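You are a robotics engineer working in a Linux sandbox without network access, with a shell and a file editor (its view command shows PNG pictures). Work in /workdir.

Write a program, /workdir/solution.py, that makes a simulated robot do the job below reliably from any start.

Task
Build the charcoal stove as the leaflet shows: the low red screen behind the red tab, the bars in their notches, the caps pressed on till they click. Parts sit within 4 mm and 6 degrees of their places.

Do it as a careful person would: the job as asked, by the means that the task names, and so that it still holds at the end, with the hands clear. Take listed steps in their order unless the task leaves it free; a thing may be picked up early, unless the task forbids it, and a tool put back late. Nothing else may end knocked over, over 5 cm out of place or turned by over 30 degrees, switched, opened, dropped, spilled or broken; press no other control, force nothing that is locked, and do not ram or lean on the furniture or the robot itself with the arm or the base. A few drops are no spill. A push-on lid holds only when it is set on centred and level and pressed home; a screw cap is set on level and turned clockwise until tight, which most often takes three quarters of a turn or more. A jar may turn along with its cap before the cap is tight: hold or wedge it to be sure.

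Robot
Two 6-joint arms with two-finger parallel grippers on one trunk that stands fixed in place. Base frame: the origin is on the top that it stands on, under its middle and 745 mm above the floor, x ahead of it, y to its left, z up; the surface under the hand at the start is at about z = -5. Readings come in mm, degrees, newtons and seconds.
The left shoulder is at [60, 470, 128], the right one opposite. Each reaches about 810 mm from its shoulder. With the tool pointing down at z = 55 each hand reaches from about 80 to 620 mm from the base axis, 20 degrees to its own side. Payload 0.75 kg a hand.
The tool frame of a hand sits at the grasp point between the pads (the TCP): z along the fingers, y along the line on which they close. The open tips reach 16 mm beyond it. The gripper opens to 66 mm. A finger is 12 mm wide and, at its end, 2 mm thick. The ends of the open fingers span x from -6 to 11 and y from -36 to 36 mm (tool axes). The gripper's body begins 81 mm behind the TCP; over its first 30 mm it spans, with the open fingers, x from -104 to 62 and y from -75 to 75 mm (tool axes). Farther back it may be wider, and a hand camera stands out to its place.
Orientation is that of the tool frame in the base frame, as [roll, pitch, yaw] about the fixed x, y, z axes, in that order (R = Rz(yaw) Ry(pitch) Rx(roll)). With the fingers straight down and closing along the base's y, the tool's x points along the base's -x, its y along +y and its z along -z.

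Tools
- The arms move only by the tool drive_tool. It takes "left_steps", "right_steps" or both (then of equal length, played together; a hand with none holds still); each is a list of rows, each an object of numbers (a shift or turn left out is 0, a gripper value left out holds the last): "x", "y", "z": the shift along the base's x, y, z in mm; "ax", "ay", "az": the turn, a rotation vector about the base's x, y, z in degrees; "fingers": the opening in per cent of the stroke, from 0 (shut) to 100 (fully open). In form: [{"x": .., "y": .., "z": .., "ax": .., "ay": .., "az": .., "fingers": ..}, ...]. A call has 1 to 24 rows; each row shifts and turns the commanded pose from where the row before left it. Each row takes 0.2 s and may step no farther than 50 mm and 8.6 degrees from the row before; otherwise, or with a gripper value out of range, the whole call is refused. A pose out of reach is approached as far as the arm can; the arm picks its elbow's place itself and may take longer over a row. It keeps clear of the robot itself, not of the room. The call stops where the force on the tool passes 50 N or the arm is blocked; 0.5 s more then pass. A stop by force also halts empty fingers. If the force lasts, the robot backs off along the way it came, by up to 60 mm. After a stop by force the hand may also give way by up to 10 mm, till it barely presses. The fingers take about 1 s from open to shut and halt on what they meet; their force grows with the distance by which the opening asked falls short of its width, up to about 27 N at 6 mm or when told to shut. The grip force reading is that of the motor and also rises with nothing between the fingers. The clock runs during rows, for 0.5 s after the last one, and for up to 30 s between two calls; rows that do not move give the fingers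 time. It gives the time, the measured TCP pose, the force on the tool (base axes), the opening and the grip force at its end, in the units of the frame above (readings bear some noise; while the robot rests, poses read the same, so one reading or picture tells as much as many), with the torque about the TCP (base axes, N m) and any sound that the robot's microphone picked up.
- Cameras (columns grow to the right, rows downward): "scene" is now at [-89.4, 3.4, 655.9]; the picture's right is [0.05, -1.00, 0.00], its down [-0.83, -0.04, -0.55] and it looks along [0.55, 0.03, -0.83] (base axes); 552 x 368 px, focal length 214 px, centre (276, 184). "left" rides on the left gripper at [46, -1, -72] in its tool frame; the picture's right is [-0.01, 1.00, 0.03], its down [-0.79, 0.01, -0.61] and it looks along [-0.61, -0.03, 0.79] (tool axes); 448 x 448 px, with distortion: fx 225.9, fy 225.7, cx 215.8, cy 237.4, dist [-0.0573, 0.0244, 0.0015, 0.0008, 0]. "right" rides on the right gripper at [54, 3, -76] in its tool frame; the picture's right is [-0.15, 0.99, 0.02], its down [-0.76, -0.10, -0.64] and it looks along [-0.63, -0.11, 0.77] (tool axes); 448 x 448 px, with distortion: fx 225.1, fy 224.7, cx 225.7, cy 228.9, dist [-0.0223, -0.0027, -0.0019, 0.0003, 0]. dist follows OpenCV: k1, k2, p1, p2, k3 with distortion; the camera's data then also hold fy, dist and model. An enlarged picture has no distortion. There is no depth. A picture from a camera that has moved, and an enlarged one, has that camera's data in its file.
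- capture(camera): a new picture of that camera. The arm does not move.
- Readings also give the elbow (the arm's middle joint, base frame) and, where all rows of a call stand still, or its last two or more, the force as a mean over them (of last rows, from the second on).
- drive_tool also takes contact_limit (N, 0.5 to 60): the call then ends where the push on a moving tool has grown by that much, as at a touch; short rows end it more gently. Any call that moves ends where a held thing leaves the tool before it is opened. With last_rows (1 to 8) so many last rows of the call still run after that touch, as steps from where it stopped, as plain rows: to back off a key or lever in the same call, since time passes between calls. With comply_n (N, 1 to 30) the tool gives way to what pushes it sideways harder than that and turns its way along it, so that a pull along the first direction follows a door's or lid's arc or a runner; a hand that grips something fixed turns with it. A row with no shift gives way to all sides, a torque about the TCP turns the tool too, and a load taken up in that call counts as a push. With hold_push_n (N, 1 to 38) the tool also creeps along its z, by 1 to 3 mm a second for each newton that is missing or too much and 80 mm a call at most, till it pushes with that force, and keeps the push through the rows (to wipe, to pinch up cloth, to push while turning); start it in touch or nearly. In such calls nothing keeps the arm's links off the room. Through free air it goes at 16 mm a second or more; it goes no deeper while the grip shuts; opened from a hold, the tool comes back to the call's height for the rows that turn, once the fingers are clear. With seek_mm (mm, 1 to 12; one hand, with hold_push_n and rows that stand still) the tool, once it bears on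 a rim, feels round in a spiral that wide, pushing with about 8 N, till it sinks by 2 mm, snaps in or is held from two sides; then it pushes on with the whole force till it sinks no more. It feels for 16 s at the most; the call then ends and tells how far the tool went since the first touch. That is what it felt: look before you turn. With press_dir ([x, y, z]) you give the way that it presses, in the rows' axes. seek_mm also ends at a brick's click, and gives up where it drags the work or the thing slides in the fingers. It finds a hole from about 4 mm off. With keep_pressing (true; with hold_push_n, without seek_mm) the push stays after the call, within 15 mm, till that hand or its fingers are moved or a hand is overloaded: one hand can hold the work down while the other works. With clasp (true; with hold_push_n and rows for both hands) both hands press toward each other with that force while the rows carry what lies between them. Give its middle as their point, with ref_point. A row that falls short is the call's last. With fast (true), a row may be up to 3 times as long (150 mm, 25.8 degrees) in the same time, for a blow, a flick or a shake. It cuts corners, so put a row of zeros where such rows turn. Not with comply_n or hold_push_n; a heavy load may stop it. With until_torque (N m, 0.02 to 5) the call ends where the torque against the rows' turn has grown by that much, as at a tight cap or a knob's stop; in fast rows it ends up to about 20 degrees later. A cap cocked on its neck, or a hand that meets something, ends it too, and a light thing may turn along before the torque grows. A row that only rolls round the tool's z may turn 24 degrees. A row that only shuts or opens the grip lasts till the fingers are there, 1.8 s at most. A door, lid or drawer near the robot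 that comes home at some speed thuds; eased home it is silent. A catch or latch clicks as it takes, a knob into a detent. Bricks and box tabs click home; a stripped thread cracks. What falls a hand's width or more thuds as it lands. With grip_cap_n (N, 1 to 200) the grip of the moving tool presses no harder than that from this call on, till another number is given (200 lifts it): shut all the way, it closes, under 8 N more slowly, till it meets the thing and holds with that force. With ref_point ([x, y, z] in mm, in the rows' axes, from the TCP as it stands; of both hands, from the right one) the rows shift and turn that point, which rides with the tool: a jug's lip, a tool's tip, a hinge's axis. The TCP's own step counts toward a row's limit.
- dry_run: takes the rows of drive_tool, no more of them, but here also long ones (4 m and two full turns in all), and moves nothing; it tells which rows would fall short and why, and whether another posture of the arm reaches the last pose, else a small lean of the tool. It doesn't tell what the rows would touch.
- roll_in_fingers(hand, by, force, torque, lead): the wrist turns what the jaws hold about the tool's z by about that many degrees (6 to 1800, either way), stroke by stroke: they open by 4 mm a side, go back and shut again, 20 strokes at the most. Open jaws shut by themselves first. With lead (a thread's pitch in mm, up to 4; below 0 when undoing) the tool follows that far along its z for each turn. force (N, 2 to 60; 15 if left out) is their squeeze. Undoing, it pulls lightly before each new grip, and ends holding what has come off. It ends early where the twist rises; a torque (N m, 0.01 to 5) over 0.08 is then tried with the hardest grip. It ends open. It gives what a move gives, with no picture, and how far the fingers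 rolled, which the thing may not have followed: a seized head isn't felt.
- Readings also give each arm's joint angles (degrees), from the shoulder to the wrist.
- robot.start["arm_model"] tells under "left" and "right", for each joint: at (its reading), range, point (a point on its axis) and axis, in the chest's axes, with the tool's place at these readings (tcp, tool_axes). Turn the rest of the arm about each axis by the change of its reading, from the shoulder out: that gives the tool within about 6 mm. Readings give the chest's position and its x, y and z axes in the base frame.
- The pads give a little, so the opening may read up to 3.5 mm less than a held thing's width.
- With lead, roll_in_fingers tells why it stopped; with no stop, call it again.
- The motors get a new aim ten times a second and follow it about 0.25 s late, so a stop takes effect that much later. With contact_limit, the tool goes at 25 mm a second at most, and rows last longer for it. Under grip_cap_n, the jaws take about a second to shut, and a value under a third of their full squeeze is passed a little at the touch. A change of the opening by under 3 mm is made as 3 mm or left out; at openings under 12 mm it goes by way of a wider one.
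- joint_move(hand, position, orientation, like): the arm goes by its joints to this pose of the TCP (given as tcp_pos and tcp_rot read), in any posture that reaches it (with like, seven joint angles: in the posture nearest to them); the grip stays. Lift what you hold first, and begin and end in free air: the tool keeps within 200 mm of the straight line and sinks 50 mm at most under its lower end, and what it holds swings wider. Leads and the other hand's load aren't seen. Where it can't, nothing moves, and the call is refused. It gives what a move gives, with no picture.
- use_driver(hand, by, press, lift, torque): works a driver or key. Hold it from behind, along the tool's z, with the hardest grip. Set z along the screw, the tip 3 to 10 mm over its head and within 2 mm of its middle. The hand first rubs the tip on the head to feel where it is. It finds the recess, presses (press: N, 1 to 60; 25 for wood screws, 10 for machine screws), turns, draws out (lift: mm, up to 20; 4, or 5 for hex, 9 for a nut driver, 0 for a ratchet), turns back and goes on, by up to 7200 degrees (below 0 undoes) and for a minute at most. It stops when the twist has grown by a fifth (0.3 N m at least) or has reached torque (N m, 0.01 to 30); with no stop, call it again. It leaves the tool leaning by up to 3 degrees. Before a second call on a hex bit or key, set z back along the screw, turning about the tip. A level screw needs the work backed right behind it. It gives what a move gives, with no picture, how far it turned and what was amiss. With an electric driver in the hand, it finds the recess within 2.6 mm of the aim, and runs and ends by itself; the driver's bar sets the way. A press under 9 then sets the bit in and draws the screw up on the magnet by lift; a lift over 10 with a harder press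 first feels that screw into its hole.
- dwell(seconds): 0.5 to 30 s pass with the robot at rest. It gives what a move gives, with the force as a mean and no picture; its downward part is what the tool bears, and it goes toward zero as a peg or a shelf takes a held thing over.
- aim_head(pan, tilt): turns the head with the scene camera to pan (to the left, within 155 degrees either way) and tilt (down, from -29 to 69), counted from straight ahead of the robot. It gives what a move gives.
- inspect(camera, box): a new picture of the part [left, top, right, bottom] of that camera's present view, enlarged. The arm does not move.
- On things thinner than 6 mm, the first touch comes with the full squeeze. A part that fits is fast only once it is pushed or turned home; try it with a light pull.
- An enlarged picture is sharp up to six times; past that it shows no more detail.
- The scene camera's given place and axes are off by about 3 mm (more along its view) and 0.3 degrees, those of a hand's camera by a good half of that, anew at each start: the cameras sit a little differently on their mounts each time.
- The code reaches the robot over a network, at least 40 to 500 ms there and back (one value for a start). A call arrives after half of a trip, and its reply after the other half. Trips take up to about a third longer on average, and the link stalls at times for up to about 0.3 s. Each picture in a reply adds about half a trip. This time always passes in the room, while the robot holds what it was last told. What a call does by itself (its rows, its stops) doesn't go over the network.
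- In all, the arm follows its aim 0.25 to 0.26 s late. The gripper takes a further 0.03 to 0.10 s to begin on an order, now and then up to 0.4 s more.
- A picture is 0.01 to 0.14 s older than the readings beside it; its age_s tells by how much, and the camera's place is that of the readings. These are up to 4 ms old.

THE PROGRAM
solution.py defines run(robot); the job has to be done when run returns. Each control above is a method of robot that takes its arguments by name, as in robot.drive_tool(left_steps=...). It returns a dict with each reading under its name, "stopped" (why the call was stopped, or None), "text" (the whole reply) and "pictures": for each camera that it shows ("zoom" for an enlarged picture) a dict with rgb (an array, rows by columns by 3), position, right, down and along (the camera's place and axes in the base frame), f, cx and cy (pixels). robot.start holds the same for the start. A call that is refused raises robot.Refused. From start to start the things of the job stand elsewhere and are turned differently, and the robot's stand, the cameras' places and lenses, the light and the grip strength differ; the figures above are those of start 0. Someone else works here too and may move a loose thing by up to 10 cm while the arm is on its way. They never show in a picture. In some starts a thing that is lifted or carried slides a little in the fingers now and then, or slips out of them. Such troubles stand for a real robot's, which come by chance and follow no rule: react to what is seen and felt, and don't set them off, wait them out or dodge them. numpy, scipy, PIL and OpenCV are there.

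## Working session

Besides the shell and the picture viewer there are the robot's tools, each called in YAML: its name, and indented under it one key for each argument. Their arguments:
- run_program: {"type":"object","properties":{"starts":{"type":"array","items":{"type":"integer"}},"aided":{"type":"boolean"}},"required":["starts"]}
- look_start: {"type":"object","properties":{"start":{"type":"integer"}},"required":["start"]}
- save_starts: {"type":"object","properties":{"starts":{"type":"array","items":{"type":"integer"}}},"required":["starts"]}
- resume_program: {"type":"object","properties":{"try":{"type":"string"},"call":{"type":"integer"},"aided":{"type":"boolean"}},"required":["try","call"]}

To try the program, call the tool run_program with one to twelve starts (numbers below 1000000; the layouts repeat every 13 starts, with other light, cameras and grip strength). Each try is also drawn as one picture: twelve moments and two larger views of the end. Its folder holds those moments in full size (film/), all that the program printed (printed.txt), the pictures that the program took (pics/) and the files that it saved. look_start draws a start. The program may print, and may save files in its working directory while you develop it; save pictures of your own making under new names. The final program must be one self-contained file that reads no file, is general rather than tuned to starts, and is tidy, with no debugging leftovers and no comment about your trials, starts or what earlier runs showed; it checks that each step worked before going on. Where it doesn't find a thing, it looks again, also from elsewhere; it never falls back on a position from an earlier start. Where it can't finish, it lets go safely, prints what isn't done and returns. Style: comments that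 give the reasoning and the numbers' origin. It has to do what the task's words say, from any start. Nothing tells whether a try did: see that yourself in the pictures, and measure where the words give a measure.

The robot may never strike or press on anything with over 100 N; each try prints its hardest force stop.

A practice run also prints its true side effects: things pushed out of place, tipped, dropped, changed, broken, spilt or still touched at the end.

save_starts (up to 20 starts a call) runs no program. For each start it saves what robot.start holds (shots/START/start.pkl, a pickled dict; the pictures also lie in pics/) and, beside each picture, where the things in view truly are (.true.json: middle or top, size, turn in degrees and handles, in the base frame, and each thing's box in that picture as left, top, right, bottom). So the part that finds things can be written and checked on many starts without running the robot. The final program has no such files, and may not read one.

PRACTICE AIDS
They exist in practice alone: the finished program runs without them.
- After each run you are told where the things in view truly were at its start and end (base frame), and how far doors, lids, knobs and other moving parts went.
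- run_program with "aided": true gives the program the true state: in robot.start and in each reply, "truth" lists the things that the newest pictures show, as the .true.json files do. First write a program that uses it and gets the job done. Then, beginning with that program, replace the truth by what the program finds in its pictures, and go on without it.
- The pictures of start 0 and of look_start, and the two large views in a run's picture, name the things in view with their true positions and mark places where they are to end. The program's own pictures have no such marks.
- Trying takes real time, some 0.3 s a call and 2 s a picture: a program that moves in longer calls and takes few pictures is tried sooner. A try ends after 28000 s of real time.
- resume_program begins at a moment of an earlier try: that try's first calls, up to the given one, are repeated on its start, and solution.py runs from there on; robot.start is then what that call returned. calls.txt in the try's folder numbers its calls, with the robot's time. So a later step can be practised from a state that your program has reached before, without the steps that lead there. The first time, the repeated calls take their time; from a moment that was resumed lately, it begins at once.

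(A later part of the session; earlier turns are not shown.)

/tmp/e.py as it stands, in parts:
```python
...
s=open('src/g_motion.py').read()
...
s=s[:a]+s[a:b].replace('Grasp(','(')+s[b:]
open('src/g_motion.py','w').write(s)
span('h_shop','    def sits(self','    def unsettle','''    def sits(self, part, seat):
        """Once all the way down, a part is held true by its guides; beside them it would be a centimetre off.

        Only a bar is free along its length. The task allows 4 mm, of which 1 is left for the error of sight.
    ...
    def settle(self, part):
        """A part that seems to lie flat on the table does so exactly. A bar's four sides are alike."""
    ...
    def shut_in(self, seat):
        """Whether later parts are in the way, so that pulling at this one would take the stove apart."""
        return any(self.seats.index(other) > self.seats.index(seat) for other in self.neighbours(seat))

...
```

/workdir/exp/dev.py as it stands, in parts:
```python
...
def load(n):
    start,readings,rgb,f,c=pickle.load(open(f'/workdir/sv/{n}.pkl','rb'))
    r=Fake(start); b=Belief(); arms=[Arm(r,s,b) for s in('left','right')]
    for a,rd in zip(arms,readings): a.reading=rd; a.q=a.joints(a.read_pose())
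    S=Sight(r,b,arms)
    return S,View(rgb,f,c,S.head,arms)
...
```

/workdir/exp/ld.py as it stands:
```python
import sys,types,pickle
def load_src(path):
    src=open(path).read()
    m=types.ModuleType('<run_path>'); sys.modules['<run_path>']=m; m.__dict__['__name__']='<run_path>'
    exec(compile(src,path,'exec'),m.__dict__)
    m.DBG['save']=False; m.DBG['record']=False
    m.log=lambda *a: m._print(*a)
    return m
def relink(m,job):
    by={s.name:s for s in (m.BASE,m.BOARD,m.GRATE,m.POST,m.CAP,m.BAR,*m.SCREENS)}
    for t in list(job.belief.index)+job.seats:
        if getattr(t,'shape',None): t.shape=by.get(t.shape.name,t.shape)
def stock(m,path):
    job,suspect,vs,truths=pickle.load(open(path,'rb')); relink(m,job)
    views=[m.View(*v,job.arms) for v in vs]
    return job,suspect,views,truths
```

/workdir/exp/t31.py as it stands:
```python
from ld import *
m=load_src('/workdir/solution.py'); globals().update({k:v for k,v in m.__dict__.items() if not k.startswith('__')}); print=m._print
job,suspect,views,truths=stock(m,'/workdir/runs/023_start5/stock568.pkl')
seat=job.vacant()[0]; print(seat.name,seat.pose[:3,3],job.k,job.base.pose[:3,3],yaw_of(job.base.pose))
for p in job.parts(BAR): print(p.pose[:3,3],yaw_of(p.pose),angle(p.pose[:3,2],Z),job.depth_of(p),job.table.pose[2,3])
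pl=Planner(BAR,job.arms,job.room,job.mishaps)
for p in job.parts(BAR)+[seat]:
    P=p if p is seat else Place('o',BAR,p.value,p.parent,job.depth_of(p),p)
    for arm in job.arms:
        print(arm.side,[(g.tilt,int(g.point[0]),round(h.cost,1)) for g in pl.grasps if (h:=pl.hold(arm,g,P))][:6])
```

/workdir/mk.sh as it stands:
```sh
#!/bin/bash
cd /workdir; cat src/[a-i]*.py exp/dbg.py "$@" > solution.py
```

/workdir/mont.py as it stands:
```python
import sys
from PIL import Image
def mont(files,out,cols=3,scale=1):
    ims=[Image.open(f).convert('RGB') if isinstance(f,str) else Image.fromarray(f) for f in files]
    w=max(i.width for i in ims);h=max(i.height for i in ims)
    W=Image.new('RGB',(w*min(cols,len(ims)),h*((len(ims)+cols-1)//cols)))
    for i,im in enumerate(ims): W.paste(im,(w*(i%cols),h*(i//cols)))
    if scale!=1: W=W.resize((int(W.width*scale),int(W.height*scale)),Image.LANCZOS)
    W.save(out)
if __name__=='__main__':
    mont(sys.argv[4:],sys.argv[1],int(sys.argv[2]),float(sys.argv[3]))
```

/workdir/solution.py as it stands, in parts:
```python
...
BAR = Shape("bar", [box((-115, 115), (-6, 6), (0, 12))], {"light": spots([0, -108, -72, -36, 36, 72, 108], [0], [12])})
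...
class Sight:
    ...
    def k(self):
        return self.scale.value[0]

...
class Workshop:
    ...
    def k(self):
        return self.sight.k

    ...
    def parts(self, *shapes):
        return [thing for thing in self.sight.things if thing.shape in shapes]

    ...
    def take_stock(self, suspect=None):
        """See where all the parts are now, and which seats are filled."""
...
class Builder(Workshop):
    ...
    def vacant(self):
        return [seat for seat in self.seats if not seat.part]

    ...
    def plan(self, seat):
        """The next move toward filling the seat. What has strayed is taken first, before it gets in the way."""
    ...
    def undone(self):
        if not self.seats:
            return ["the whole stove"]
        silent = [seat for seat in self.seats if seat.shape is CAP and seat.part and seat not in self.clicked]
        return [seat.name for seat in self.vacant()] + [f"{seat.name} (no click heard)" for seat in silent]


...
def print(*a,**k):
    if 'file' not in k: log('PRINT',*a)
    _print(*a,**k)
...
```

```bash
cd /workdir && cat > ed.py <<'E'
def _p(f): return f if '/' in f or f.endswith('.py') else f'/workdir/src/{f}.py'
def sub(f,a,b,n=1):
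    f=_p(f); s=open(f).read(); assert s.count(a)>=1,(f,a); open(f,'w').write(s.replace(a,b,n))
def span(f,a,b,new):
    f=_p(f); s=open(f).read(); i=s.index(a); j=s.index(b,i) if b else len(s); open(f,'w').write(s[:i]+new+s[j:])
E
cat >> /tmp/e.py <<'E'
sub('i_build','setbacks.total()','sum(setbacks.values())')
sub('i_build','if not seen or place in self.seats and not','if not seen or place.parent is self.base and not')
sub('i_build','''        if place in self.seats:
            self.snap''','''        if place.parent is self.base:
            self.snap''')
E
PYTHONPATH=. python3 /tmp/e.py && ./mk.sh && cd exp && python3 t31.py | cut -c1-200 | tail -4 && cat > t32.py <<'E'
from ld import *
import time
m=load_src('/workdir/solution.py'); globals().update({k:v for k,v in m.__dict__.items() if not k.startswith('__')}); print=m._print
job,suspect,views,truths=stock(m,'/workdir/runs/023_start5/stock568.pkl')
p=job.parts(BAR)[-1]; job.settle(p); print(p.pose)
t=time.time(); job.plan(job.vacant()[0]); print(time.time()-t)
job,suspect,views,truths=stock(m,'/workdir/runs/023_start2/stock788.pkl')
job.survey=lambda: views
job.take_stock(); print(job.undone(),[(s.name,job.shut_in(s)) for s in job.seats])
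E
python3 t32.py | cut -c1-400 | tail -26
```

```text
left [(0, 0, 0.0), (-12, 0, 0.0), (12, 0, 0.2), (0, -20, 0.0), (0, 20, 0.0), (-12, -20, 0.0)]
right [(0, 0, 0.0), (-12, 0, 0.0), (12, 0, 0.2), (0, -20, 0.0), (0, 20, 0.0), (-12, 20, 0.0)]
left [(0, 0, 1.4), (-12, 0, 0.0), (12, 0, 0.2), (-22, 0, 0.0), (22, 0, 0.2), (-30, 0, np.float64(0.1))]
right [(-46, -20, np.float64(6.0)), (46, 20, np.float64(5.3)), (-46, -20, np.float64(5.6)), (46, 20, 5.2)]
[[  0.   -1.   -0.  152.9]
 [  1.    0.   -0.   -0.4]
 [  0.   -0.    1.   -2.7]
 [  0.    0.    0.    1. ]]
plan back bar -> back bar left [153.  -0.  -3.] 0 [0. 0. 6.] 0 1.4317640846314046
1.5635826587677002
stock post [465.6 145.4  12.5] 851 0.732239812204062 0.0 
stock post [253.9 141.1  13. ] 1104 0.9200002704494589 0.0 
stock post [249.9 352.7  13. ] 912 0.9484107001974086 0.0 
stock post [461.2 357.2  12.7] 317 0.7867157415879943 0.0 
stock cap [254.4 141.4 139.8] 448 0.8198909441092469 0.8752638531288393 
stock cap [466.  145.4 139.9] 413 0.8601915469219747 0.0 
stock cap [461.9 356.9 139.9] 224 0.8190416879325533 0.0 
stock cap [249.6 352.8 140. ] 479 0.8115193367167757 0.9256153971414813 
stock bar [305.6 248.9 126.9] 1900 0.6376575586245027 0.9693766850299895 
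stock bar [357.5 248.7 127.4] 1874 0.49258859850130743 0.9181444962255308 
stock bar [410.8 250.1 127.1] 1221 0.7296497181750163 0.9400394515688558 
stock low screen [252.6 246.3  37.8] 1093 0.9558836611680633 0.0 
stock notched screen [356.7 354.9  37.5] 951 0.8353252019771492 0.0 
stock notched screen [360.7 143.5  37.4] 1105 0.8697436551701707 0.0 
stock tall screen [458.8 253.4  36.8] 675 0.6694801559764124 0.8856979416295203 
stock grate [358.3 293.7  13.3] 3058 0.8403167757099518 0.0 
stock grate [360.1 204.5  13.3] 2684 0.8249184304117169 0.0 
[] [('right grate', False), ('left grate', False), ('back left post', True), ('back right post', True), ('front left post', True), ('front right post', True), ('back tall screen', True), ('right notched screen', True), ('left notched screen', True), ('front low screen', False), ('back bar', False), ('middle bar', False), ('front bar', False), ('back left cap', False), ('back right cap', False), ('
```

run_program:
  starts: [14,15,16,17,18,19,20,21,22,23,24,25]
  aided: true

```text
start 14: the program ran to its end; ended at 1454 s after 905 calls; force stops 0; side effects: none; picture: runs/024_start14/film.png
truly, at the start (base frame, mm): coal grate middle [151.0, 332.0, 13.0], turned 96.0 degrees; coal grate middle [280.0, 465.0, 13.0], turned -96.0 degrees; low screen middle [433.0, 465.0, 31.0], turned 73.0 degrees; notched screen middle [547.0, 431.0, 54.0], turned -107.0 degrees; notched screen middle [508.0, 442.0, 54.0], turned -107.0 degrees; tall screen middle [469.0, 454.0, 54.0], turned -107.0 degrees; grooved post middle [377.0, -118.0, 69.0], turned 86.0 degrees; grooved post middle [373.0, -181.0, 69.0], turned 85.0 degrees; grooved post middle [369.0, -244.0, 69.0], turned 86.0 degrees; grooved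 post middle [365.0, -307.0, 69.0], turned 86.0 degrees; pot bar middle [130.0, -197.0, 18.0], turned 86.0 degrees; pot bar middle [176.0, -200.0, 18.0], turned 96.0 degrees; pot bar middle [235.0, -197.0, 18.0], turned 90.0 degrees; post cap middle [268.0, -139.0, 12.0], turned 48.0 degrees; post cap middle [299.0, -194.0, 12.0], turned 38.0 degrees; post cap middle [277.0, -243.0, 12.0], turned 47.0 degrees
truly, at the end (base frame, mm): coal grate middle [352.0, 141.0, 31.0], turned 93.0 degrees; coal grate middle [357.0, 57.0, 31.0], turned -87.0 degrees; low screen middle [253.0, 94.0, 60.0], turned -87.0 degrees; notched screen middle [350.0, 201.0, 83.0], turned -177.0 degrees; notched screen middle [359.0, -4.0, 83.0], turned 4.0 degrees; tall screen middle [456.0, 104.0, 83.0], turned -87.0 degrees; grooved post middle [461.0, 2.0, 77.0], turned -177.0 degrees; grooved post middle [451.0, 206.0, 77.0], turned 93.0 degrees; grooved post middle [258.0, -9.0, 77.0], turned 3.0 degrees; grooved post middle [248.0, 195.0, 77.0], turned 94.0 degrees; pot bar middle [405.0, 102.0, 127.0], turned 93.0 degrees; pot bar middle [354.0, 100.0, 127.0], turned 93.0 degrees; pot bar middle [304.0, 96.0, 127.0], turned -87.0 degrees; post cap middle [451.0, 206.0, 141.0], turned 0.0 degrees; post cap middle [461.0, 2.0, 141.0], turned 113.0 degrees; post cap middle [305.0, -161.0, 12.0], turned 49.0 degrees
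Setback: stopped in row 6 (right hand): the held thing left the tool; the commanded pose is now the measured one
Setback: the cap is not where it was
Setback: no cap is within reach
Setback: no cap is within reach
Setback: no cap is within reach
Setback: no cap is within reach
Not done: front right cap

start 15: the program crashed; ended at 0 s after 0 calls; force stops 0; side effects: none; picture: runs/024_start15/film.png
truly, at the start (base frame, mm): coal grate middle [275.0, 460.0, 15.0], turned 91.0 degrees; coal grate middle [221.0, 632.0, 15.0], turned -77.0 degrees; low screen middle [427.0, 553.0, 34.0], turned 112.0 degrees; notched screen middle [464.0, 567.0, 58.0], turned -68.0 degrees; notched screen middle [503.0, 583.0, 58.0], turned -68.0 degrees; tall screen middle [542.0, 599.0, 58.0], turned -68.0 degrees; grooved post middle [505.0, 46.0, 73.0], turned 178.0 degrees; grooved post middle [505.0, -19.0, 73.0], turned -84.0 degrees; grooved post middle [505.0, -85.0, 73.0], turned 90.0 degrees; grooved post middle [506.0, -150.0, 73.0], turned 90.0 degrees; pot bar middle [253.0, -37.0, 20.0], turned 90.0 degrees; pot bar middle [296.0, -42.0, 20.0], turned 99.0 degrees; pot bar middle [364.0, -28.0, 20.0], turned 96.0 degrees; post cap middle [435.0, 34.0, 14.0], turned -47.0 degrees; post cap middle [440.0, -31.0, 14.0], turned 167.0 degrees; post cap middle [409.0, -87.0, 14.0], turned 130.0 degrees
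truly, at the end (base frame, mm): coal grate middle [275.0, 460.0, 15.0], turned 91.0 degrees; coal grate middle [221.0, 632.0, 15.0], turned -77.0 degrees; low screen middle [427.0, 553.0, 34.0], turned 112.0 degrees; notched screen middle [464.0, 567.0, 58.0], turned -68.0 degrees; notched screen middle [503.0, 583.0, 58.0], turned -68.0 degrees; tall screen middle [542.0, 599.0, 58.0], turned -68.0 degrees; grooved post middle [505.0, 46.0, 73.0], turned 178.0 degrees; grooved post middle [505.0, -19.0, 73.0], turned -84.0 degrees; grooved post middle [505.0, -85.0, 73.0], turned 90.0 degrees; grooved post middle [506.0, -150.0, 73.0], turned 90.0 degrees; pot bar middle [253.0, -37.0, 20.0], turned 90.0 degrees; pot bar middle [296.0, -42.0, 20.0], turned 99.0 degrees; pot bar middle [364.0, -28.0, 20.0], turned 96.0 degrees; post cap middle [435.0, 34.0, 14.0], turned -47.0 degrees; post cap middle [440.0, -31.0, 14.0], turned 167.0 degrees; post cap middle [409.0, -87.0, 14.0], turned 130.0 degrees
Traceback (most recent call last):
  File "solution.py", line 1893, in run
    builder = Builder(robot)
  File "solution.py", line 1638, in __init__
    super().__init__(robot)
    ~~~~~~~~~~~~~~~~^^^^^^^
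  File "solution.py", line 1392, in __init__
    self.arms = [Arm(robot, side, self.belief) for side in ("left", "right")]
                 ~~~^^^^^^^^^^^^^^^^^^^^^^^^^^
  File "solution.py", line 473, in __init__
    self.guess_command()
    ~~~~~~~~~~~~~~~~~~^^
  File "solution.py", line 489, in guess_command
    self.command, self.free_moves = self.command_for(self.aim, self.heading), 0
                                    ~~~~~~~~~~~~~~~~^^^^^^^^^^^^^^^^^^^^^^^^
  File "solution.py", line 593, in command_for
    return self.chain(q + self.lag.expect(self.weight_levers(q), heading))[0]
                                          ~~~~~~~~~~~~~~~~~~^^^
  File "solution.py", line 587, in weight_levers
    T, points, axes = self.chain(q)
                      ~~~~~~~~~~^^^
  File "solution.py", line 521, in chain
    swing = turn(Z * self.sign * q[0])
                                 ~^^^
TypeError: 'NoneType' object is not subscriptable

start 16: the program ran to its end; ended at 1591 s after 803 calls; force stops 0; side effects: none; picture: runs/024_start16/film.png
truly, at the start (base frame, mm): coal grate middle [278.0, 310.0, 14.0], turned 100.0 degrees; coal grate middle [253.0, 511.0, 14.0], turned -13.0 degrees; low screen middle [447.0, 458.0, 32.0], turned 90.0 degrees; notched screen middle [567.0, 457.0, 55.0], turned -90.0 degrees; notched screen middle [485.0, 458.0, 55.0], turned -90.0 degrees; tall screen middle [526.0, 457.0, 55.0], turned -90.0 degrees; grooved post middle [482.0, -81.0, 70.0], turned -173.0 degrees; grooved post middle [488.0, -144.0, 70.0], turned -85.0 degrees; grooved post middle [494.0, -207.0, 70.0], turned 0.0 degrees; grooved post middle [500.0, -270.0, 70.0], turned 96.0 degrees; pot bar middle [248.0, -173.0, 19.0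], turned 102.0 degrees; pot bar middle [299.0, -205.0, 19.0], turned 103.0 degrees; pot bar middle [346.0, -180.0, 19.0], turned 92.0 degrees; post cap middle [413.0, -76.0, 13.0], turned -43.0 degrees; post cap middle [414.0, -143.0, 13.0], turned -141.0 degrees; post cap middle [417.0, -230.0, 13.0], turned -54.0 degrees
truly, at the end (base frame, mm): coal grate middle [354.0, 154.0, 32.0], turned 92.0 degrees; coal grate middle [355.0, 69.0, 32.0], turned -88.0 degrees; low screen middle [252.0, 108.0, 61.0], turned 92.0 degrees; notched screen middle [353.0, 213.0, 84.0], turned -178.0 degrees; notched screen middle [358.0, 8.0, 84.0], turned 2.0 degrees; tall screen middle [457.0, 114.0, 84.0], turned -89.0 degrees; grooved post middle [255.0, 6.0, 78.0], turned -88.0 degrees; grooved post middle [250.0, 210.0, 78.0], turned 2.0 degrees; grooved post middle [460.0, 11.0, 78.0], turned -88.0 degrees; grooved post middle [454.0, 216.0, 78.0], turned 92.0 degrees; pot bar middle [304.0, 111.0, 129.0], turned 91.0 degrees; pot bar middle [407.0, 114.0, 129.0], turned 92.0 degrees; pot bar middle [355.0, 112.0, 129.0], turned 91.0 degrees; post cap middle [460.0, 11.0, 143.0], turned -82.0 degrees; post cap middle [255.0, 6.0, 143.0], turned -120.0 degrees; post cap middle [250.0, 210.0, 143.0], turned 48.0 degrees
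The stove is built.

start 17: the program ran to its end; ended at 1305 s after 755 calls; force stops 0; side effects: none; picture: runs/024_start17/film.png
truly, at the start (base frame, mm): coal grate middle [360.0, 498.0, 20.0], turned -177.0 degrees; coal grate middle [231.0, 622.0, 20.0], turned 100.0 degrees; low screen middle [474.0, 578.0, 39.0], turned 71.0 degrees; notched screen middle [511.0, 565.0, 63.0], turned -109.0 degrees; notched screen middle [592.0, 538.0, 63.0], turned -109.0 degrees; tall screen middle [552.0, 552.0, 63.0], turned -109.0 degrees; grooved post middle [461.0, 28.0, 78.0], turned 86.0 degrees; grooved post middle [457.0, -38.0, 78.0], turned -179.0 degrees; grooved post middle [453.0, -104.0, 78.0], turned 86.0 degrees; grooved post middle [449.0, -170.0, 78.0], turned 86.0 degrees; pot bar middle [201.0, -55.0, 25.0], turned 86.0 degrees; pot bar middle [251.0, -44.0, 25.0], turned -91.0 degrees; pot bar middle [289.0, -75.0, 25.0], turned 89.0 degrees; post cap middle [387.0, 9.0, 19.0], turned 31.0 degrees; post cap middle [352.0, -43.0, 19.0], turned -141.0 degrees; post cap middle [361.0, -118.0, 19.0], turned 79.0 degrees
truly, at the end (base frame, mm): coal grate middle [368.0, 196.0, 39.0], turned 89.0 degrees; coal grate middle [369.0, 286.0, 39.0], turned 89.0 degrees; low screen middle [261.0, 243.0, 69.0], turned -91.0 degrees; notched screen middle [365.0, 135.0, 93.0], turned -1.0 degrees; notched screen middle [368.0, 347.0, 93.0], turned -1.0 degrees; tall screen middle [473.0, 240.0, 93.0], turned 89.0 degrees; grooved post middle [473.0, 133.0, 87.0], turned 90.0 degrees; grooved post middle [259.0, 136.0, 87.0], turned -91.0 degrees; grooved post middle [262.0, 349.0, 87.0], turned 89.0 degrees; grooved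 post middle [476.0, 346.0, 87.0], turned 89.0 degrees; pot bar middle [420.0, 240.0, 139.0], turned 89.0 degrees; pot bar middle [367.0, 241.0, 139.0], turned -91.0 degrees; pot bar middle [313.0, 241.0, 139.0], turned 89.0 degrees; post cap middle [476.0, 346.0, 154.0], turned 51.0 degrees; post cap middle [473.0, 133.0, 154.0], turned -120.0 degrees; post cap middle [262.0, 349.0, 154.0], turned -163.0 degrees
The stove is built.

start 18: the program did not end by itself; ended at 232 s after 121 calls; force stops 0; side effects: none; picture: runs/024_start18/film.png
truly, at the start (base frame, mm): coal grate middle [67.0, 190.0, 18.0], turned -96.0 degrees; coal grate middle [179.0, 331.0, 18.0], turned 90.0 degrees; low screen middle [457.0, 431.0, 36.0], turned 89.0 degrees; notched screen middle [494.0, 430.0, 58.0], turned -91.0 degrees; notched screen middle [534.0, 429.0, 58.0], turned -91.0 degrees; tall screen middle [574.0, 428.0, 58.0], turned -91.0 degrees; grooved post middle [511.0, -82.0, 73.0], turned 102.0 degrees; grooved post middle [524.0, -142.0, 73.0], turned 102.0 degrees; grooved post middle [536.0, -203.0, 73.0], turned 102.0 degrees; grooved post middle [549.0, -264.0, 73.0], turned 102.0 degrees; pot bar middle [300.0, -196.0, 23.0], turned 106.0 degrees; pot bar middle [340.0, -196.0, 23.0], turned 101.0 degrees; pot bar middle [390.0, -208.0, 23.0], turned 97.0 degrees; post cap middle [434.0, -103.0, 17.0], turned 70.0 degrees; post cap middle [425.0, -140.0, 17.0], turned 102.0 degrees; post cap middle [442.0, -229.0, 17.0], turned 63.0 degrees
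truly, at the end (base frame, mm): coal grate middle [90.0, 101.0, 18.0], turned -97.0 degrees; coal grate middle [179.0, 331.0, 18.0], turned 90.0 degrees; low screen middle [457.0, 431.0, 36.0], turned 89.0 degrees; notched screen middle [494.0, 430.0, 58.0], turned -91.0 degrees; notched screen middle [534.0, 429.0, 58.0], turned -91.0 degrees; tall screen middle [574.0, 428.0, 58.0], turned -91.0 degrees; grooved post middle [511.0, -82.0, 73.0], turned 102.0 degrees; grooved post middle [524.0, -142.0, 73.0], turned 102.0 degrees; grooved post middle [536.0, -203.0, 73.0], turned 102.0 degrees; grooved post middle [549.0, -264.0, 73.0], turned 102.0 degrees; pot bar middle [300.0, -196.0, 23.0], turned 106.0 degrees; pot bar middle [340.0, -196.0, 23.0], turned 101.0 degrees; pot bar middle [390.0, -208.0, 23.0], turned 97.0 degrees; post cap middle [434.0, -103.0, 17.0], turned 70.0 degrees; post cap middle [425.0, -140.0, 17.0], turned 102.0 degrees; post cap middle [442.0, -229.0, 17.0], turned 63.0 degrees
Setback: the grate is not where it was

start 19: the program ran to its end; ended at 1456 s after 754 calls; force stops 0; side effects: none; picture: runs/024_start19/film.png
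truly, at the start (base frame, mm): coal grate middle [320.0, 417.0, 12.0], turned -101.0 degrees; coal grate middle [333.0, 572.0, 12.0], turned 100.0 degrees; low screen middle [511.0, 494.0, 30.0], turned 79.0 degrees; notched screen middle [549.0, 487.0, 53.0], turned -101.0 degrees; notched screen middle [629.0, 471.0, 53.0], turned -101.0 degrees; tall screen middle [589.0, 479.0, 53.0], turned -101.0 degrees; grooved post middle [423.0, -47.0, 68.0], turned 82.0 degrees; grooved post middle [414.0, -110.0, 68.0], turned 82.0 degrees; grooved post middle [405.0, -173.0, 68.0], turned 82.0 degrees; grooved post middle [396.0, -236.0, 68.0], turned 82.0 degrees; pot bar middle [168.0, -106.0, 17.0], turned -98.0 degrees; pot bar middle [219.0, -93.0, 17.0], turned 79.0 degrees; pot bar middle [266.0, -104.0, 17.0], turned 84.0 degrees; post cap middle [348.0, -47.0, 10.0], turned -56.0 degrees; post cap middle [350.0, -96.0, 10.0], turned 152.0 degrees; post cap middle [333.0, -138.0, 10.0], turned 153.0 degrees
truly, at the end (base frame, mm): coal grate middle [383.0, 203.0, 30.0], turned -97.0 degrees; coal grate middle [373.0, 119.0, 30.0], turned 83.0 degrees; low screen middle [277.0, 174.0, 59.0], turned -97.0 degrees; notched screen middle [366.0, 59.0, 82.0], turned -7.0 degrees; notched screen middle [392.0, 263.0, 82.0], turned -7.0 degrees; tall screen middle [481.0, 149.0, 82.0], turned 83.0 degrees; grooved post middle [264.0, 72.0, 76.0], turned 83.0 degrees; grooved post middle [467.0, 47.0, 76.0], turned -7.0 degrees; grooved post middle [290.0, 276.0, 76.0], turned 173.0 degrees; grooved post middle [493.0, 250.0, 76.0], turned 173.0 degrees; pot bar middle [430.0, 155.0, 126.0], turned -97.0 degrees; pot bar middle [378.0, 161.0, 126.0], turned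 83.0 degrees; pot bar middle [328.0, 167.0, 126.0], turned 83.0 degrees; post cap middle [467.0, 47.0, 141.0], turned -105.0 degrees; post cap middle [493.0, 250.0, 141.0], turned 126.0 degrees; post cap middle [290.0, 276.0, 141.0], turned -155.0 degrees
The stove is built.

start 20: the program ran to its end; ended at 1058 s after 674 calls; force stops 0; side effects: none; picture: runs/024_start20/film.png
truly, at the start (base frame, mm): coal grate middle [13.0, 282.0, 10.0], turned -101.0 degrees; coal grate middle [229.0, 321.0, 10.0], turned -5.0 degrees; low screen middle [332.0, 487.0, 29.0], turned 72.0 degrees; notched screen middle [368.0, 475.0, 52.0], turned -108.0 degrees; notched screen middle [446.0, 449.0, 52.0], turned -108.0 degrees; tall screen middle [407.0, 462.0, 52.0], turned -108.0 degrees; grooved post middle [431.0, -114.0, 66.0], turned 5.0 degrees; grooved post middle [442.0, -176.0, 66.0], turned 100.0 degrees; grooved post middle [453.0, -239.0, 66.0], turned 105.0 degrees; grooved post middle [465.0, -301.0, 66.0], turned 100.0 degrees; pot bar middle [208.0, -251.0, 15.0], turned 100.0 degrees; pot bar middle [257.0, -254.0, 15.0], turned 100.0 degrees; pot bar middle [299.0, -235.0, 15.0], turned 100.0 degrees; post cap middle [363.0, -141.0, 9.0], turned 93.0 degrees; post cap middle [349.0, -196.0, 9.0], turned -152.0 degrees; post cap middle [353.0, -286.0, 9.0], turned -80.0 degrees
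truly, at the end (base frame, mm): coal grate middle [304.0, 51.0, 29.0], turned 105.0 degrees; coal grate middle [283.0, 132.0, 29.0], turned 106.0 degrees; low screen middle [332.0, 487.0, 29.0], turned 72.0 degrees; notched screen middle [322.0, -7.0, 80.0], turned 16.0 degrees; notched screen middle [446.0, 449.0, 52.0], turned -108.0 degrees; tall screen middle [393.0, 119.0, 80.0], turned -74.0 degrees; grooved post middle [222.0, -35.0, 75.0], turned 106.0 degrees; grooved post middle [168.0, 162.0, 75.0], turned 17.0 degrees; grooved post middle [420.0, 20.0, 75.0], turned 105.0 degrees; grooved post middle [365.0, 217.0, 75.0], turned 16.0 degrees; pot bar middle [208.0, -251.0, 15.0], turned 100.0 degrees; pot bar middle [257.0, -254.0, 15.0], turned 100.0 degrees; pot bar middle [299.0, -235.0, 15.0], turned 100.0 degrees; post cap middle [363.0, -141.0, 9.0], turned 93.0 degrees; post cap middle [349.0, -196.0, 9.0], turned -152.0 degrees; post cap middle [353.0, -286.0, 9.0], turned -80.0 degrees
Setback: the post does not sit right
Setback: the notched screen does not sit right
Setback: the notched screen does not sit right
Setback: the notched screen does not sit right
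Setback: the notched screen does not sit right
Not done: right notched screen, left notched screen, front low screen, back bar, middle bar, front bar, back left cap, back right cap, front left cap, front right cap

start 21: the program ran to its end; ended at 322 s after 192 calls; force stops 0; side effects: none; picture: runs/024_start21/film.png
truly, at the start (base frame, mm): coal grate middle [310.0, 285.0, 18.0], turned -86.0 degrees; coal grate middle [279.0, 465.0, 18.0], turned -21.0 degrees; low screen middle [463.0, 395.0, 37.0], turned 107.0 degrees; notched screen middle [500.0, 406.0, 60.0], turned -73.0 degrees; notched screen middle [579.0, 430.0, 60.0], turned -73.0 degrees; tall screen middle [539.0, 418.0, 60.0], turned -73.0 degrees; grooved post middle [442.0, -118.0, 75.0], turned 92.0 degrees; grooved post middle [444.0, -182.0, 75.0], turned 92.0 degrees; grooved post middle [446.0, -246.0, 75.0], turned 176.0 degrees; grooved post middle [447.0, -310.0, 75.0], turned 96.0 degrees; pot bar middle [194.0, -244.0, 23.0], turned 96.0 degrees; pot bar middle [240.0, -230.0, 23.0], turned 97.0 degrees; pot bar middle [287.0, -234.0, 23.0], turned 97.0 degrees; post cap middle [381.0, -121.0, 17.0], turned 145.0 degrees; post cap middle [357.0, -160.0, 17.0], turned 103.0 degrees; post cap middle [359.0, -223.0, 17.0], turned 19.0 degrees
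truly, at the end (base frame, mm): coal grate middle [237.0, 280.0, 18.0], turned -86.0 degrees; coal grate middle [279.0, 465.0, 18.0], turned -21.0 degrees; low screen middle [463.0, 395.0, 37.0], turned 107.0 degrees; notched screen middle [500.0, 406.0, 60.0], turned -73.0 degrees; notched screen middle [579.0, 430.0, 60.0], turned -73.0 degrees; tall screen middle [539.0, 418.0, 60.0], turned -73.0 degrees; grooved post middle [442.0, -118.0, 75.0], turned 92.0 degrees; grooved post middle [444.0, -182.0, 75.0], turned 92.0 degrees; grooved post middle [446.0, -246.0, 75.0], turned 176.0 degrees; grooved post middle [447.0, -310.0, 75.0], turned 96.0 degrees; pot bar middle [194.0, -244.0, 23.0], turned 96.0 degrees; pot bar middle [240.0, -230.0, 23.0], turned 97.0 degrees; pot bar middle [287.0, -234.0, 23.0], turned 97.0 degrees; post cap middle [381.0, -121.0, 17.0], turned 145.0 degrees; post cap middle [357.0, -160.0, 17.0], turned 103.0 degrees; post cap middle [359.0, -223.0, 17.0], turned 19.0 degrees
Setback: the fingers missed the grate
Setback: the fingers missed the grate
Setback: the fingers missed the grate
Setback: the fingers missed the grate
Not done: right grate, left grate, back left post, back right post, front left post, front right post, back tall screen, right notched screen, left notched screen, front low screen, back bar, middle bar, front bar, back left cap, back right cap, front left cap, front right cap

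start 22: the program ran to its end; ended at 1229 s after 843 calls; force stops 0; side effects: none; picture: runs/024_start22/film.png
truly, at the start (base frame, mm): coal grate middle [336.0, 225.0, 11.0], turned -99.0 degrees; coal grate middle [317.0, 418.0, 11.0], turned 5.0 degrees; low screen middle [468.0, 354.0, 29.0], turned 78.0 degrees; notched screen middle [506.0, 347.0, 52.0], turned -102.0 degrees; notched screen middle [586.0, 330.0, 52.0], turned -102.0 degrees; tall screen middle [546.0, 338.0, 52.0], turned -102.0 degrees; grooved post middle [462.0, -197.0, 67.0], turned 86.0 degrees; grooved post middle [458.0, -261.0, 67.0], turned 2.0 degrees; grooved post middle [455.0, -324.0, 67.0], turned 90.0 degrees; grooved post middle [451.0, -387.0, 67.0], turned 87.0 degrees; pot bar middle [224.0, -281.0, 16.0], turned 88.0 degrees; pot bar middle [275.0, -280.0, 16.0], turned 95.0 degrees; pot bar middle [311.0, -292.0, 16.0], turned 99.0 degrees; post cap middle [381.0, -198.0, 10.0], turned 176.0 degrees; post cap middle [394.0, -249.0, 10.0], turned -134.0 degrees; post cap middle [370.0, -313.0, 10.0], turned 174.0 degrees
truly, at the end (base frame, mm): coal grate middle [370.0, -20.0, 29.0], turned 89.0 degrees; coal grate middle [370.0, 65.0, 29.0], turned 89.0 degrees; low screen middle [268.0, 23.0, 58.0], turned 90.0 degrees; notched screen middle [369.0, -80.0, 81.0], turned 179.0 degrees; notched screen middle [369.0, 124.0, 81.0], turned 0.0 degrees; tall screen middle [472.0, 21.0, 81.0], turned -91.0 degrees; grooved post middle [266.0, -79.0, 76.0], turned 89.0 degrees; grooved post middle [268.0, 125.0, 76.0], turned -1.0 degrees; grooved post middle [473.0, 124.0, 76.0], turned 180.0 degrees; grooved post middle [471.0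, -81.0, 76.0], turned 89.0 degrees; pot bar middle [420.0, 21.0, 126.0], turned -90.0 degrees; pot bar middle [318.0, 23.0, 126.0], turned 90.0 degrees; pot bar middle [369.0, 21.0, 126.0], turned -90.0 degrees; post cap middle [471.0, -81.0, 140.0], turned -164.0 degrees; post cap middle [473.0, 124.0, 140.0], turned -53.0 degrees; post cap middle [266.0, -79.0, 140.0], turned -164.0 degrees
Setback: the tall screen does not sit right
The stove is built.

start 23: the program ran to its end; ended at 1293 s after 843 calls; force stops 0; side effects: none; picture: runs/024_start23/film.png
truly, at the start (base frame, mm): coal grate middle [252.0, 383.0, 18.0], turned -116.0 degrees; coal grate middle [268.0, 533.0, 18.0], turned 165.0 degrees; low screen middle [442.0, 507.0, 35.0], turned -101.0 degrees; notched screen middle [553.0, 495.0, 56.0], turned -101.0 degrees; notched screen middle [515.0, 502.0, 56.0], turned -101.0 degrees; tall screen middle [478.0, 509.0, 56.0], turned -101.0 degrees; grooved post middle [470.0, -46.0, 70.0], turned 93.0 degrees; grooved post middle [473.0, -105.0, 70.0], turned -87.0 degrees; grooved post middle [476.0, -164.0, 70.0], turned 93.0 degrees; grooved post middle [480.0, -223.0, 70.0], turned 93.0 degrees; pot bar middle [253.0, -156.0, 22.0], turned 93.0 degrees; pot bar middle [290.0, -145.0, 22.0], turned 93.0 degrees; pot bar middle [337.0, -156.0, 22.0], turned 100.0 degrees; post cap middle [426.0, -66.0, 17.0], turned -54.0 degrees; post cap middle [386.0, -116.0, 17.0], turned -148.0 degrees; post cap middle [395.0, -185.0, 17.0], turned 138.0 degrees
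truly, at the end (base frame, mm): coal grate middle [371.0, 215.0, 35.0], turned -90.0 degrees; coal grate middle [372.0, 136.0, 35.0], turned 90.0 degrees; low screen middle [276.0, 175.0, 62.0], turned 90.0 degrees; notched screen middle [372.0, 271.0, 83.0], turned 0.0 degrees; notched screen middle [372.0, 80.0, 83.0], turned -179.0 degrees; tall screen middle [467.0, 175.0, 83.0], turned 90.0 degrees; grooved post middle [276.0, 80.0, 78.0], turned 180.0 degrees; grooved post middle [276.0, 271.0, 78.0], turned 0.0 degrees; grooved post middle [467.0, 80.0, 78.0], turned -90.0 degrees; grooved post middle [467.0, 271.0, 78.0], turned -180.0 degrees; pot bar middle [419.0, 176.0, 125.0], turned 90.0 degrees; pot bar middle [372.0, 176.0, 125.0], turned 90.0 degrees; pot bar middle [324.0, 176.0, 125.0], turned 90.0 degrees; post cap middle [276.0, 80.0, 138.0], turned -35.0 degrees; post cap middle [467.0, 271.0, 138.0], turned -68.0 degrees; post cap middle [467.0, 80.0, 138.0], turned -142.0 degrees
The stove is built.

start 24: the program ran to its end; ended at 1462 s after 875 calls; force stops 0; side effects: none; picture: runs/024_start24/film.png
truly, at the start (base frame, mm): coal grate middle [108.0, 200.0, 13.0], turned 1.0 degrees; coal grate middle [280.0, 338.0, 13.0], turned 111.0 degrees; low screen middle [472.0, 376.0, 32.0], turned 101.0 degrees; notched screen middle [510.0, 384.0, 55.0], turned -79.0 degrees; notched screen middle [550.0, 392.0, 55.0], turned -79.0 degrees; tall screen middle [591.0, 400.0, 55.0], turned -79.0 degrees; grooved post middle [448.0, -118.0, 70.0], turned 98.0 degrees; grooved post middle [456.0, -182.0, 70.0], turned 9.0 degrees; grooved post middle [465.0, -245.0, 70.0], turned -175.0 degrees; grooved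 post middle [474.0, -309.0, 70.0], turned 98.0 degrees; pot bar middle [231.0, -238.0, 19.0], turned 100.0 degrees; pot bar middle [260.0, -227.0, 19.0], turned 99.0 degrees; pot bar middle [318.0, -237.0, 19.0], turned 112.0 degrees; post cap middle [378.0, -119.0, 12.0], turned -128.0 degrees; post cap middle [360.0, -211.0, 12.0], turned 26.0 degrees; post cap middle [376.0, -255.0, 12.0], turned -51.0 degrees
truly, at the end (base frame, mm): coal grate middle [341.0, 43.0, 32.0], turned 91.0 degrees; coal grate middle [340.0, 129.0, 32.0], turned 91.0 degrees; low screen middle [235.0, 85.0, 61.0], turned 90.0 degrees; notched screen middle [339.0, 189.0, 84.0], turned 1.0 degrees; notched screen middle [339.0, -18.0, 84.0], turned 0.0 degrees; tall screen middle [443.0, 87.0, 84.0], turned -89.0 degrees; grooved post middle [236.0, -19.0, 79.0], turned -179.0 degrees; grooved post middle [235.0, 188.0, 79.0], turned 91.0 degrees; grooved post middle [442.0, 190.0, 79.0], turned -179.0 degrees; grooved post middle [444.0, -17.0, 79.0], turned 91.0 degrees; pot bar middle [391.0, 86.0, 129.0], turned 90.0 degrees; pot bar middle [339.0, 85.0, 129.0], turned 90.0 degrees; pot bar middle [287.0, 85.0, 129.0], turned -90.0 degrees; post cap middle [444.0, -17.0, 144.0], turned 134.0 degrees; post cap middle [442.0, 190.0, 144.0], turned -33.0 degrees; post cap middle [236.0, -19.0, 144.0], turned 170.0 degrees
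Setback: the bar is not where it was
The stove is built.

start 25: the program ran to its end; ended at 1799 s after 1039 calls; force stops 0; side effects: none; picture: runs/024_start25/film.png
truly, at the start (base frame, mm): coal grate middle [258.0, 300.0, 17.0], turned 73.0 degrees; coal grate middle [266.0, 456.0, 17.0], turned -152.0 degrees; low screen middle [431.0, 461.0, 34.0], turned -97.0 degrees; notched screen middle [466.0, 457.0, 55.0], turned -97.0 degrees; notched screen middle [503.0, 452.0, 55.0], turned -97.0 degrees; tall screen middle [540.0, 447.0, 55.0], turned -97.0 degrees; grooved post middle [436.0, -95.0, 69.0], turned -93.0 degrees; grooved post middle [433.0, -153.0, 69.0], turned 87.0 degrees; grooved post middle [429.0, -211.0, 69.0], turned 87.0 degrees; grooved post middle [426.0, -269.0, 69.0], turned 91.0 degrees; pot bar middle [208.0, -170.0, 22.0], turned 87.0 degrees; pot bar middle [256.0, -176.0, 22.0], turned 80.0 degrees; pot bar middle [299.0, -160.0, 22.0], turned -95.0 degrees; post cap middle [363.0, -91.0, 16.0], turned 59.0 degrees; post cap middle [377.0, -132.0, 16.0], turned -105.0 degrees; post cap middle [356.0, -193.0, 16.0], turned -47.0 degrees
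truly, at the end (base frame, mm): coal grate middle [386.0, 55.0, 34.0], turned 83.0 degrees; coal grate middle [396.0, 132.0, 34.0], turned -97.0 degrees; low screen middle [297.0, 105.0, 60.0], turned 83.0 degrees; notched screen middle [402.0, 187.0, 81.0], turned 173.0 degrees; notched screen middle [378.0, 0.0, 81.0], turned -7.0 degrees; tall screen middle [484.0, 82.0, 81.0], turned -97.0 degrees; grooved post middle [472.0, -11.0, 76.0], turned -7.0 degrees; grooved post middle [285.0, 12.0, 76.0], turned 83.0 degrees; grooved post middle [308.0, 198.0, 76.0], turned 173.0 degrees; grooved post middle [495.0, 175.0, 76.0], turned 83.0 degrees; pot bar middle [343.0, 99.0, 122.0], turned -97.0 degrees; pot bar middle [437.0, 89.0, 122.0], turned 83.0 degrees; pot bar middle [390.0, 93.0, 122.0], turned -97.0 degrees; post cap middle [285.0, 12.0, 135.0], turned 92.0 degrees; post cap middle [308.0, 198.0, 135.0], turned 8.0 degrees; post cap middle [495.0, 175.0, 135.0], turned 46.0 degrees
Setback: the grate is not where it was
Setback: the bar is not where it was
Setback: the fingers do not get round the bar
Setback: the fingers do not get round the bar
Setback: the bar is not where it was
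Setback: the fingers do not get round the bar
Setback: the bar is not where it was
Setback: the bar is not where it was
The stove is built.
```

```bash
cd /workdir
tail -5 runs/024_start18/log.txt | cut -c1-200; cat runs/024_start18/printed.txt; grep "time" runs/024_start*/log.txt | awk '{print $1,$3,$4,$5}' | sed 's/runs.024_start//;s/.log.txt//' | tr '\n' ';'; python3 - <<'E'
import pickle
s=pickle.load(open('/workdir/runs/024_start15/record.pkl','rb'))[2]
print({k:v for k,v in s.items() if 'joint' in k or 'tcp' in k or 'elbow' in k})
E
df -h /workdir | tail -1; free -m
```

```text
[121] stock low screen [460.8 425.6 10.1] 1711 0.8 0.0 est-true [4. -5.4 -0.9] yaw -0.3 tilt 0.4/0
[121] stock notched screen [500.5 424.6 10.2] 1762 0.81 0.0 est-true [4.2 -5.3 -0.5] yaw -0.3 tilt 2.8/3
[121] stock notched screen [539.9 423.7 10.2] 870 0.88 0.0 est-true [3.8 -5.3 -0.5] yaw -0.2 tilt 2.5/3
[121] stock tall screen [579.3 422.4 10.2] 729 0.89 0.0 est-true [3.1 -5.5 -0.5] yaw -0.4 tilt 2.6/3
[121] stock grate [182. 327.5 -1.9] 4878 0.88 0.0 est-true [3. -3.5 -1.] yaw 0.1 tilt 0.0/0
Setback: the grate is not where it was
14:[89] 178.4 174.52 23.08;14:[720] 1089.2 1157.71 109.85;14:[775] 1182.2 1266.19 146.04;14:[865] 1386.5 1593.68 299.33;14:[885] 1386.5 1660.99 346.83;14:[905] 1386.5 1727.52 394.23;16:[87] 194.1 193.27 23.93;16:[803] 1578.0 1597.93 136.83;17:[92] 205.2 211.15 25.21;17:[755] 1295.8 1433.77 104.39;18:[93] 204.0 208.18 26.29;18:[121] 228.9 236.09 31.52;19:[90] 217.9 199.79 22.65;19:[754] 1442.8 1431.22 110.68;20:[90] 194.5 201.85 26.89;20:[360] 615.7 631.76 60.49;20:[497] 806.6 880.34 79.46;20:[562] 890.0 987.13 88.84;20:[627] 971.9 1089.86 97.96;21:[89] 189.4 191.49 24.87;21:[120] 222.5 223.35 29.62;21:[152] 258.3 255.8 34.33;21:[182] 289.7 287.47 39.42;22:[90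] 170.9 189.08 24.57;22:[357] 527.4 559.87 54.7;22:[843] 1226.2 1451.14 120.06;23:[93] 188.8 197.95 23.05;23:[843] 1290.6 1355.92 123.62;24:[89] 195.4 188.35 22.99;24:[474] 762.0 773.02 68.58;24:[875] 1456.5 1569.88 172.01;25:[87] 196.8 196.8 26.41;25:[138] 267.1 263.15 34.32;25:[493] 862.2 871.38 98.7;25:[640] 1129.1 1110.88 119.39;25:[673] 1176.5 1158.97 127.05;25:[701] 1216.4 1195.66 134.73;25:[734] 1261.9 1241.27 142.41;25:[762] 1301.8 1279.25 150.43;25:[790] 1344.9 1316.2 158.62;25:[1039] 1788.8 1801.64 202.65;{'left_tcp_pos': [277.0, 314.2, 342.9], 'left_tcp_rot': [179.5, -0.5, -180.0], 'left_joint angles': [35.7, -13.0, 0.0, 81.7, -0.1, 112.1, 35.7], 'left_elbow': [52.2, 475.9, 433.8], 'right_tcp_pos': [288.4, 8.7, 215.2], 'right_tcp_rot': [-179.2, -0.4, -179.8], 'right_joint angles': [64.5, 49.2, 0.0, 13.8, 0.1, 117.8, 64.3], 'right_elbow': [174.9, -230.0, 279.1]}
/dev/vda        252G   22G   61G  26% /
               total        used        free      shared  buff/cache   available
Mem:            3983         394        2942          13         885        3589
Swap:              0           0           0
```

```bash
cd /workdir && grep -n "PRINT" runs/024_start20/log.txt | head -3; n=$(grep -n "post does not sit" runs/024_start20/log.txt | head -1 | cut -d: -f1); sed -n "$((n-62)),$((n))p" runs/024_start20/log.txt | grep -v "fit#.*base" | cut -c1-165
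```

```text
289:[337] PRINT Setback: the post does not sit right
413:[473] PRINT Setback: the notched screen does not sit right
470:[538] PRINT Setback: the notched screen does not sit right
[270] inhand [0.1 0. -0.3 0.2 -0.3 0.] [0.2 0.2 0.3 0.2 0.1 0.4] misfit [-0.8 0.3 13. -0.8 0.1 12.7] est-true [1.6 2.2 0.2] yaw 0.3 tilt 0.6/1
[271] mv lT n=4 [-0. 0. -13.9] err [-1. -0.2 0.7] [0.3 0.1 0.1] F [2. -2. 10.] w 20.1
[273] mv l n=8 [-0.2 -0.4 86.1] err [0.4 0.1 -1.3] [0.1 0.1 -0.1] F [0. -2. -5.] w 38.0
[276] fit#61 post scene+left+right q=0.90 zz=2.8
[276] placed 0.9 [-0.7 0.4 -0.6 -0.7 0.4 -0.7] False est-true [2. 2.4 -0.3] yaw 0.6 tilt 0.3/0
[276] plan front right post -> front right post right [432. -109. 1.] 18 [0 0 70] -12 0.25
[277] mv l n=21 [108.2 205.4 210.] err [-0.9 -1.2 -0.3] [0.2 -0.2 -0.2] F [5. 1. 3.] w 38.0
[280] mv r n=21 [137.1 249.7 -210.7] err [0.6 -0.7 0.7] [-0.1 -0. 0.2] F [-6. -8. -2.] w 66.0
[281] fit#62 post right q=0.95 zz=2.0
[281] seen [1.8 -1.1 -0.2 0. 0. -2.3] est-true [2.7 4.4 0.2] yaw 0.1 tilt 0.1/0
[283] mv r n=8 [15.9 1.3 -67.5] err [-1.1 -0.3 0.8] [-0.3 -0. 0.2] F [1. 2. 4.] w 38.0
[284] mv r n=4 [5.3 0.6 -20.3] err [-0.3 0. -1.1] [-0.1 -0. -0.1] F [1. 2. 3.] w 38.0
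[285] grip 19.8 20.4 32.7 [0.6 -0. 1.9 0.1 -0. -0.1]
[286] mv rT n=5 [0. -0. 34.] err [0.4 0.4 0.9] [0.2 -0.2 0.1] F [1. 1. -8.] w 19.8
[287] mv r n=14 [-205.7 76.3 16.3] err [-0.7 0.7 0.6] [0.3 -0. -0.3] F [-0. 1. 2.] w 19.8
[290] fit#64 post scene+left+right q=0.89 zz=2.2
[290] inhand [0.1 0.2 3.5 0.3 0.3 -0.6] [0.2 0.2 0.4 0.1 0.2 0.4] misfit [-0.9 0.7 46. -0.7 1.1 46.3] est-true [3. 2.5 2.5] yaw -0.2 tilt 0.6/1
[291] mv r n=3 [0.2 -0.4 -15.9] err [-0.2 -0.5 -0.3] [-0.1 -0.2 -0.4] F [-1. -3. -1.] w 19.8
[292] mv rT n=6 [0.2 0.5 -16.7] err [0.1 0.6 7.2] [0.8 0.2 -0.3] F [1. 2. 14.] w 19.8
[295] fit#66 post scene+left+right q=0.91 zz=1.5
[295] inhand [0.1 0.1 -0.9 -0. -1.7 -0.3] [0.2 0.2 0.3 0.1 0.2 0.4] misfit [0.2 -0.4 19.7 0.3 -0.1 19.5] est-true [3.3 2.8 2.] yaw -1.0 tilt 0.8/1
[296] mv rT n=2 [-0. -0.9 -11.6] err [-0.6 0.8 11.1] [1.2 -0.1 -0.2] F [2. 6. 6.] w 20.1
[299] fit#68 post scene+left+right q=0.89 zz=2.2
[299] inhand [1.2 0.1 2.9 0.1 -2.7 -0.2] [0.2 0.2 0.4 0.1 0.2 0.3] misfit [0.1 -0.4 22.8 0.2 -0.2 22.1] est-true [2.7 3.4 4.8] yaw -0.7 tilt 1.5/2
[300] mv rT n=3 [0.7 -1.6 2.] err [-0.1 0.3 2.] [0.2 -0.2 -0.1] F [4. 11. -3.] w 19.8
[301] mv rT n=4 [0.1 -0.3 -18.5] err [-1.4 4.2 14.9] [2.1 -0. -0.2] F [-3. -5. 16.] w 20.1
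[304] fit#70 post scene+left+right q=0.85 zz=5.1
[304] inhand [1.9 0.1 2.8 0.1 -6.2 -0.2] [0.2 0.2 0.5 0.1 0.2 0.3] misfit [0.2 0.2 26.8 0.4 0.4 25.1] est-true [2.8 2.9 7.3] yaw -0.9 tilt 4.2/4
[305] mv rT n=7 [1.7 -5.2 1.9] err [0.7 0.3 1.4] [0.3 -0.4 0.1] F [5. 11. -3.] w 19.8
[306] mv rT n=4 [-0.7 -0.3 -21.3] err [-1.8 5.7 17.] [2.2 -0.1 -0.6] F [-2. -3. 20.] w 20.1
[309] fit#72 post scene+left+right q=0.89 zz=9.4
[309] inhand [-0.2 0. -4.2 0.5 -8.3 -0.1] [0.2 0.2 0.3 0.1 0.1 0.3] misfit [0.2 -0.5 22.1 0.4 -0.3 19.8] est-true [3.4 3.4 2.1] yaw -0.1 tilt 6.1/6
[310] mv rT n=9 [2.2 -7.3 1.9] err [1.7 -0. 2.5] [0.4 -0.4 -0.1] F [6. 10. -3.] w 19.8
[311] mv rT n=3 [-1.7 0.1 -17.4] err [0.5 5.2 15.4] [2.2 0. -0.8] F [-2. -3. 18.] w 20.1
[314] fit#74 post scene+left+right q=0.87 zz=4.7
[314] inhand [2.4 -0. 2. -0.3 -5.5 0.2] [0.3 0.2 0.3 0.1 0.1 0.3] misfit [2.3 2.2 27.1 2.6 2.5 25.5] est-true [2.7 2.9 4.7] yaw -0.3 tilt 3.4/3
[315] mv rT n=6 [-0.1 -6.1 1.7] err [2.1 -0.4 0.7] [0.3 -0.2 -0.1] F [5. 9. -4.] w 19.8
[316] mv rT n=5 [-2.1 0.4 -21.] err [1. 5.3 17.5] [2.4 -0.1 -0.9] F [-2. -3. 19.] w 20.1
[319] fit#76 post scene+left+right q=0.87 zz=7.4
[319] inhand [-0.7 -0.1 -2.8 -0.1 -7.2 0.4] [0.3 0.2 0.3 0.2 0.1 0.3] misfit [3.7 0.6 23.5 4. 0.9 21.3] est-true [3.3 2.8 -0.2] yaw -0.1 tilt 5.0/5
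[320] mv rT n=8 [-0.5 -6.5 1.6] err [1.3 -0.5 1.] [0.2 -0. 0.] F [4. 8. -4.] w 19.8
[321] mv rT n=4 [-1.3 0.5 -17.4] err [1.8 3.3 13.5] [1.9 0.3 -1.] F [-1. -3. 18.] w 19.8
[324] fit#78 post scene+left+right q=0.88 zz=2.7
[324] inhand [2. 0.1 1.1 0.3 -4.1 0.] [0.3 0.2 0.3 0.2 0.1 0.3] misfit [2.5 1.1 23.9 2.7 1.5 23.1] est-true [3.1 2.9 2.] yaw -0.1 tilt 2.1/2
[325] mv rT n=5 [-1.6 -4. 1.7] err [1. -0.3 1.1] [0.1 -0.3 -0.3] F [6. 8. -4.] w 19.8
[326] mv rT n=4 [-1. 0.3 -18.6] err [0.1 -0.6 0.6] [-0.1 0.3 -0.2] F [0. 1. 4.] w 19.8
[329] fit#80 post scene+left+right q=0.89 zz=0.7
[329] inhand [-0.9 0. -0.9 -0. -0.2 0.] [0.3 0.2 0.3 0.2 0.1 0.3] misfit [-0. -1. 7.2 0.1 -0.9 7.2] est-true [2.5 3.5 0.7] yaw -0.6 tilt 0.2/0
[330] mv rT n=2 [-0.2 0.6 -8.2] err [0.4 -1.1 0.] [0.3 0.2 -0.4] F [-1. 0. 5.] w 19.8
[332] mv r n=8 [16.7 -63.1 59.] err [2. -0.8 -1.7] [0.3 -0.1 -0.1] F [5. 6. -2.] w 38.0
[335] fit#81 post scene+left+right q=0.88 zz=0.7
[335] placed 0.88 [-0.3 -1. 3.7 -0.2 -0.9 3.7] False est-true [3. 3.2 4.3] yaw -0.6 tilt 0.1/0
[337] mv r n=8 [16.5 -63.5 58.7] err [0.7 -0.7 -1.6] [0.2 -0.1 -0.4] F [0. 2. -6.] w 38.0
[337] PRINT Setback: the post does not sit right
```

```bash
cd /workdir && python3 mont.py /tmp/m.png 1 1 runs/024_start20/dbg/064.jpg runs/024_start20/dbg/070.jpg runs/024_start20/dbg/081.jpg
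```

```text
(no output)
```

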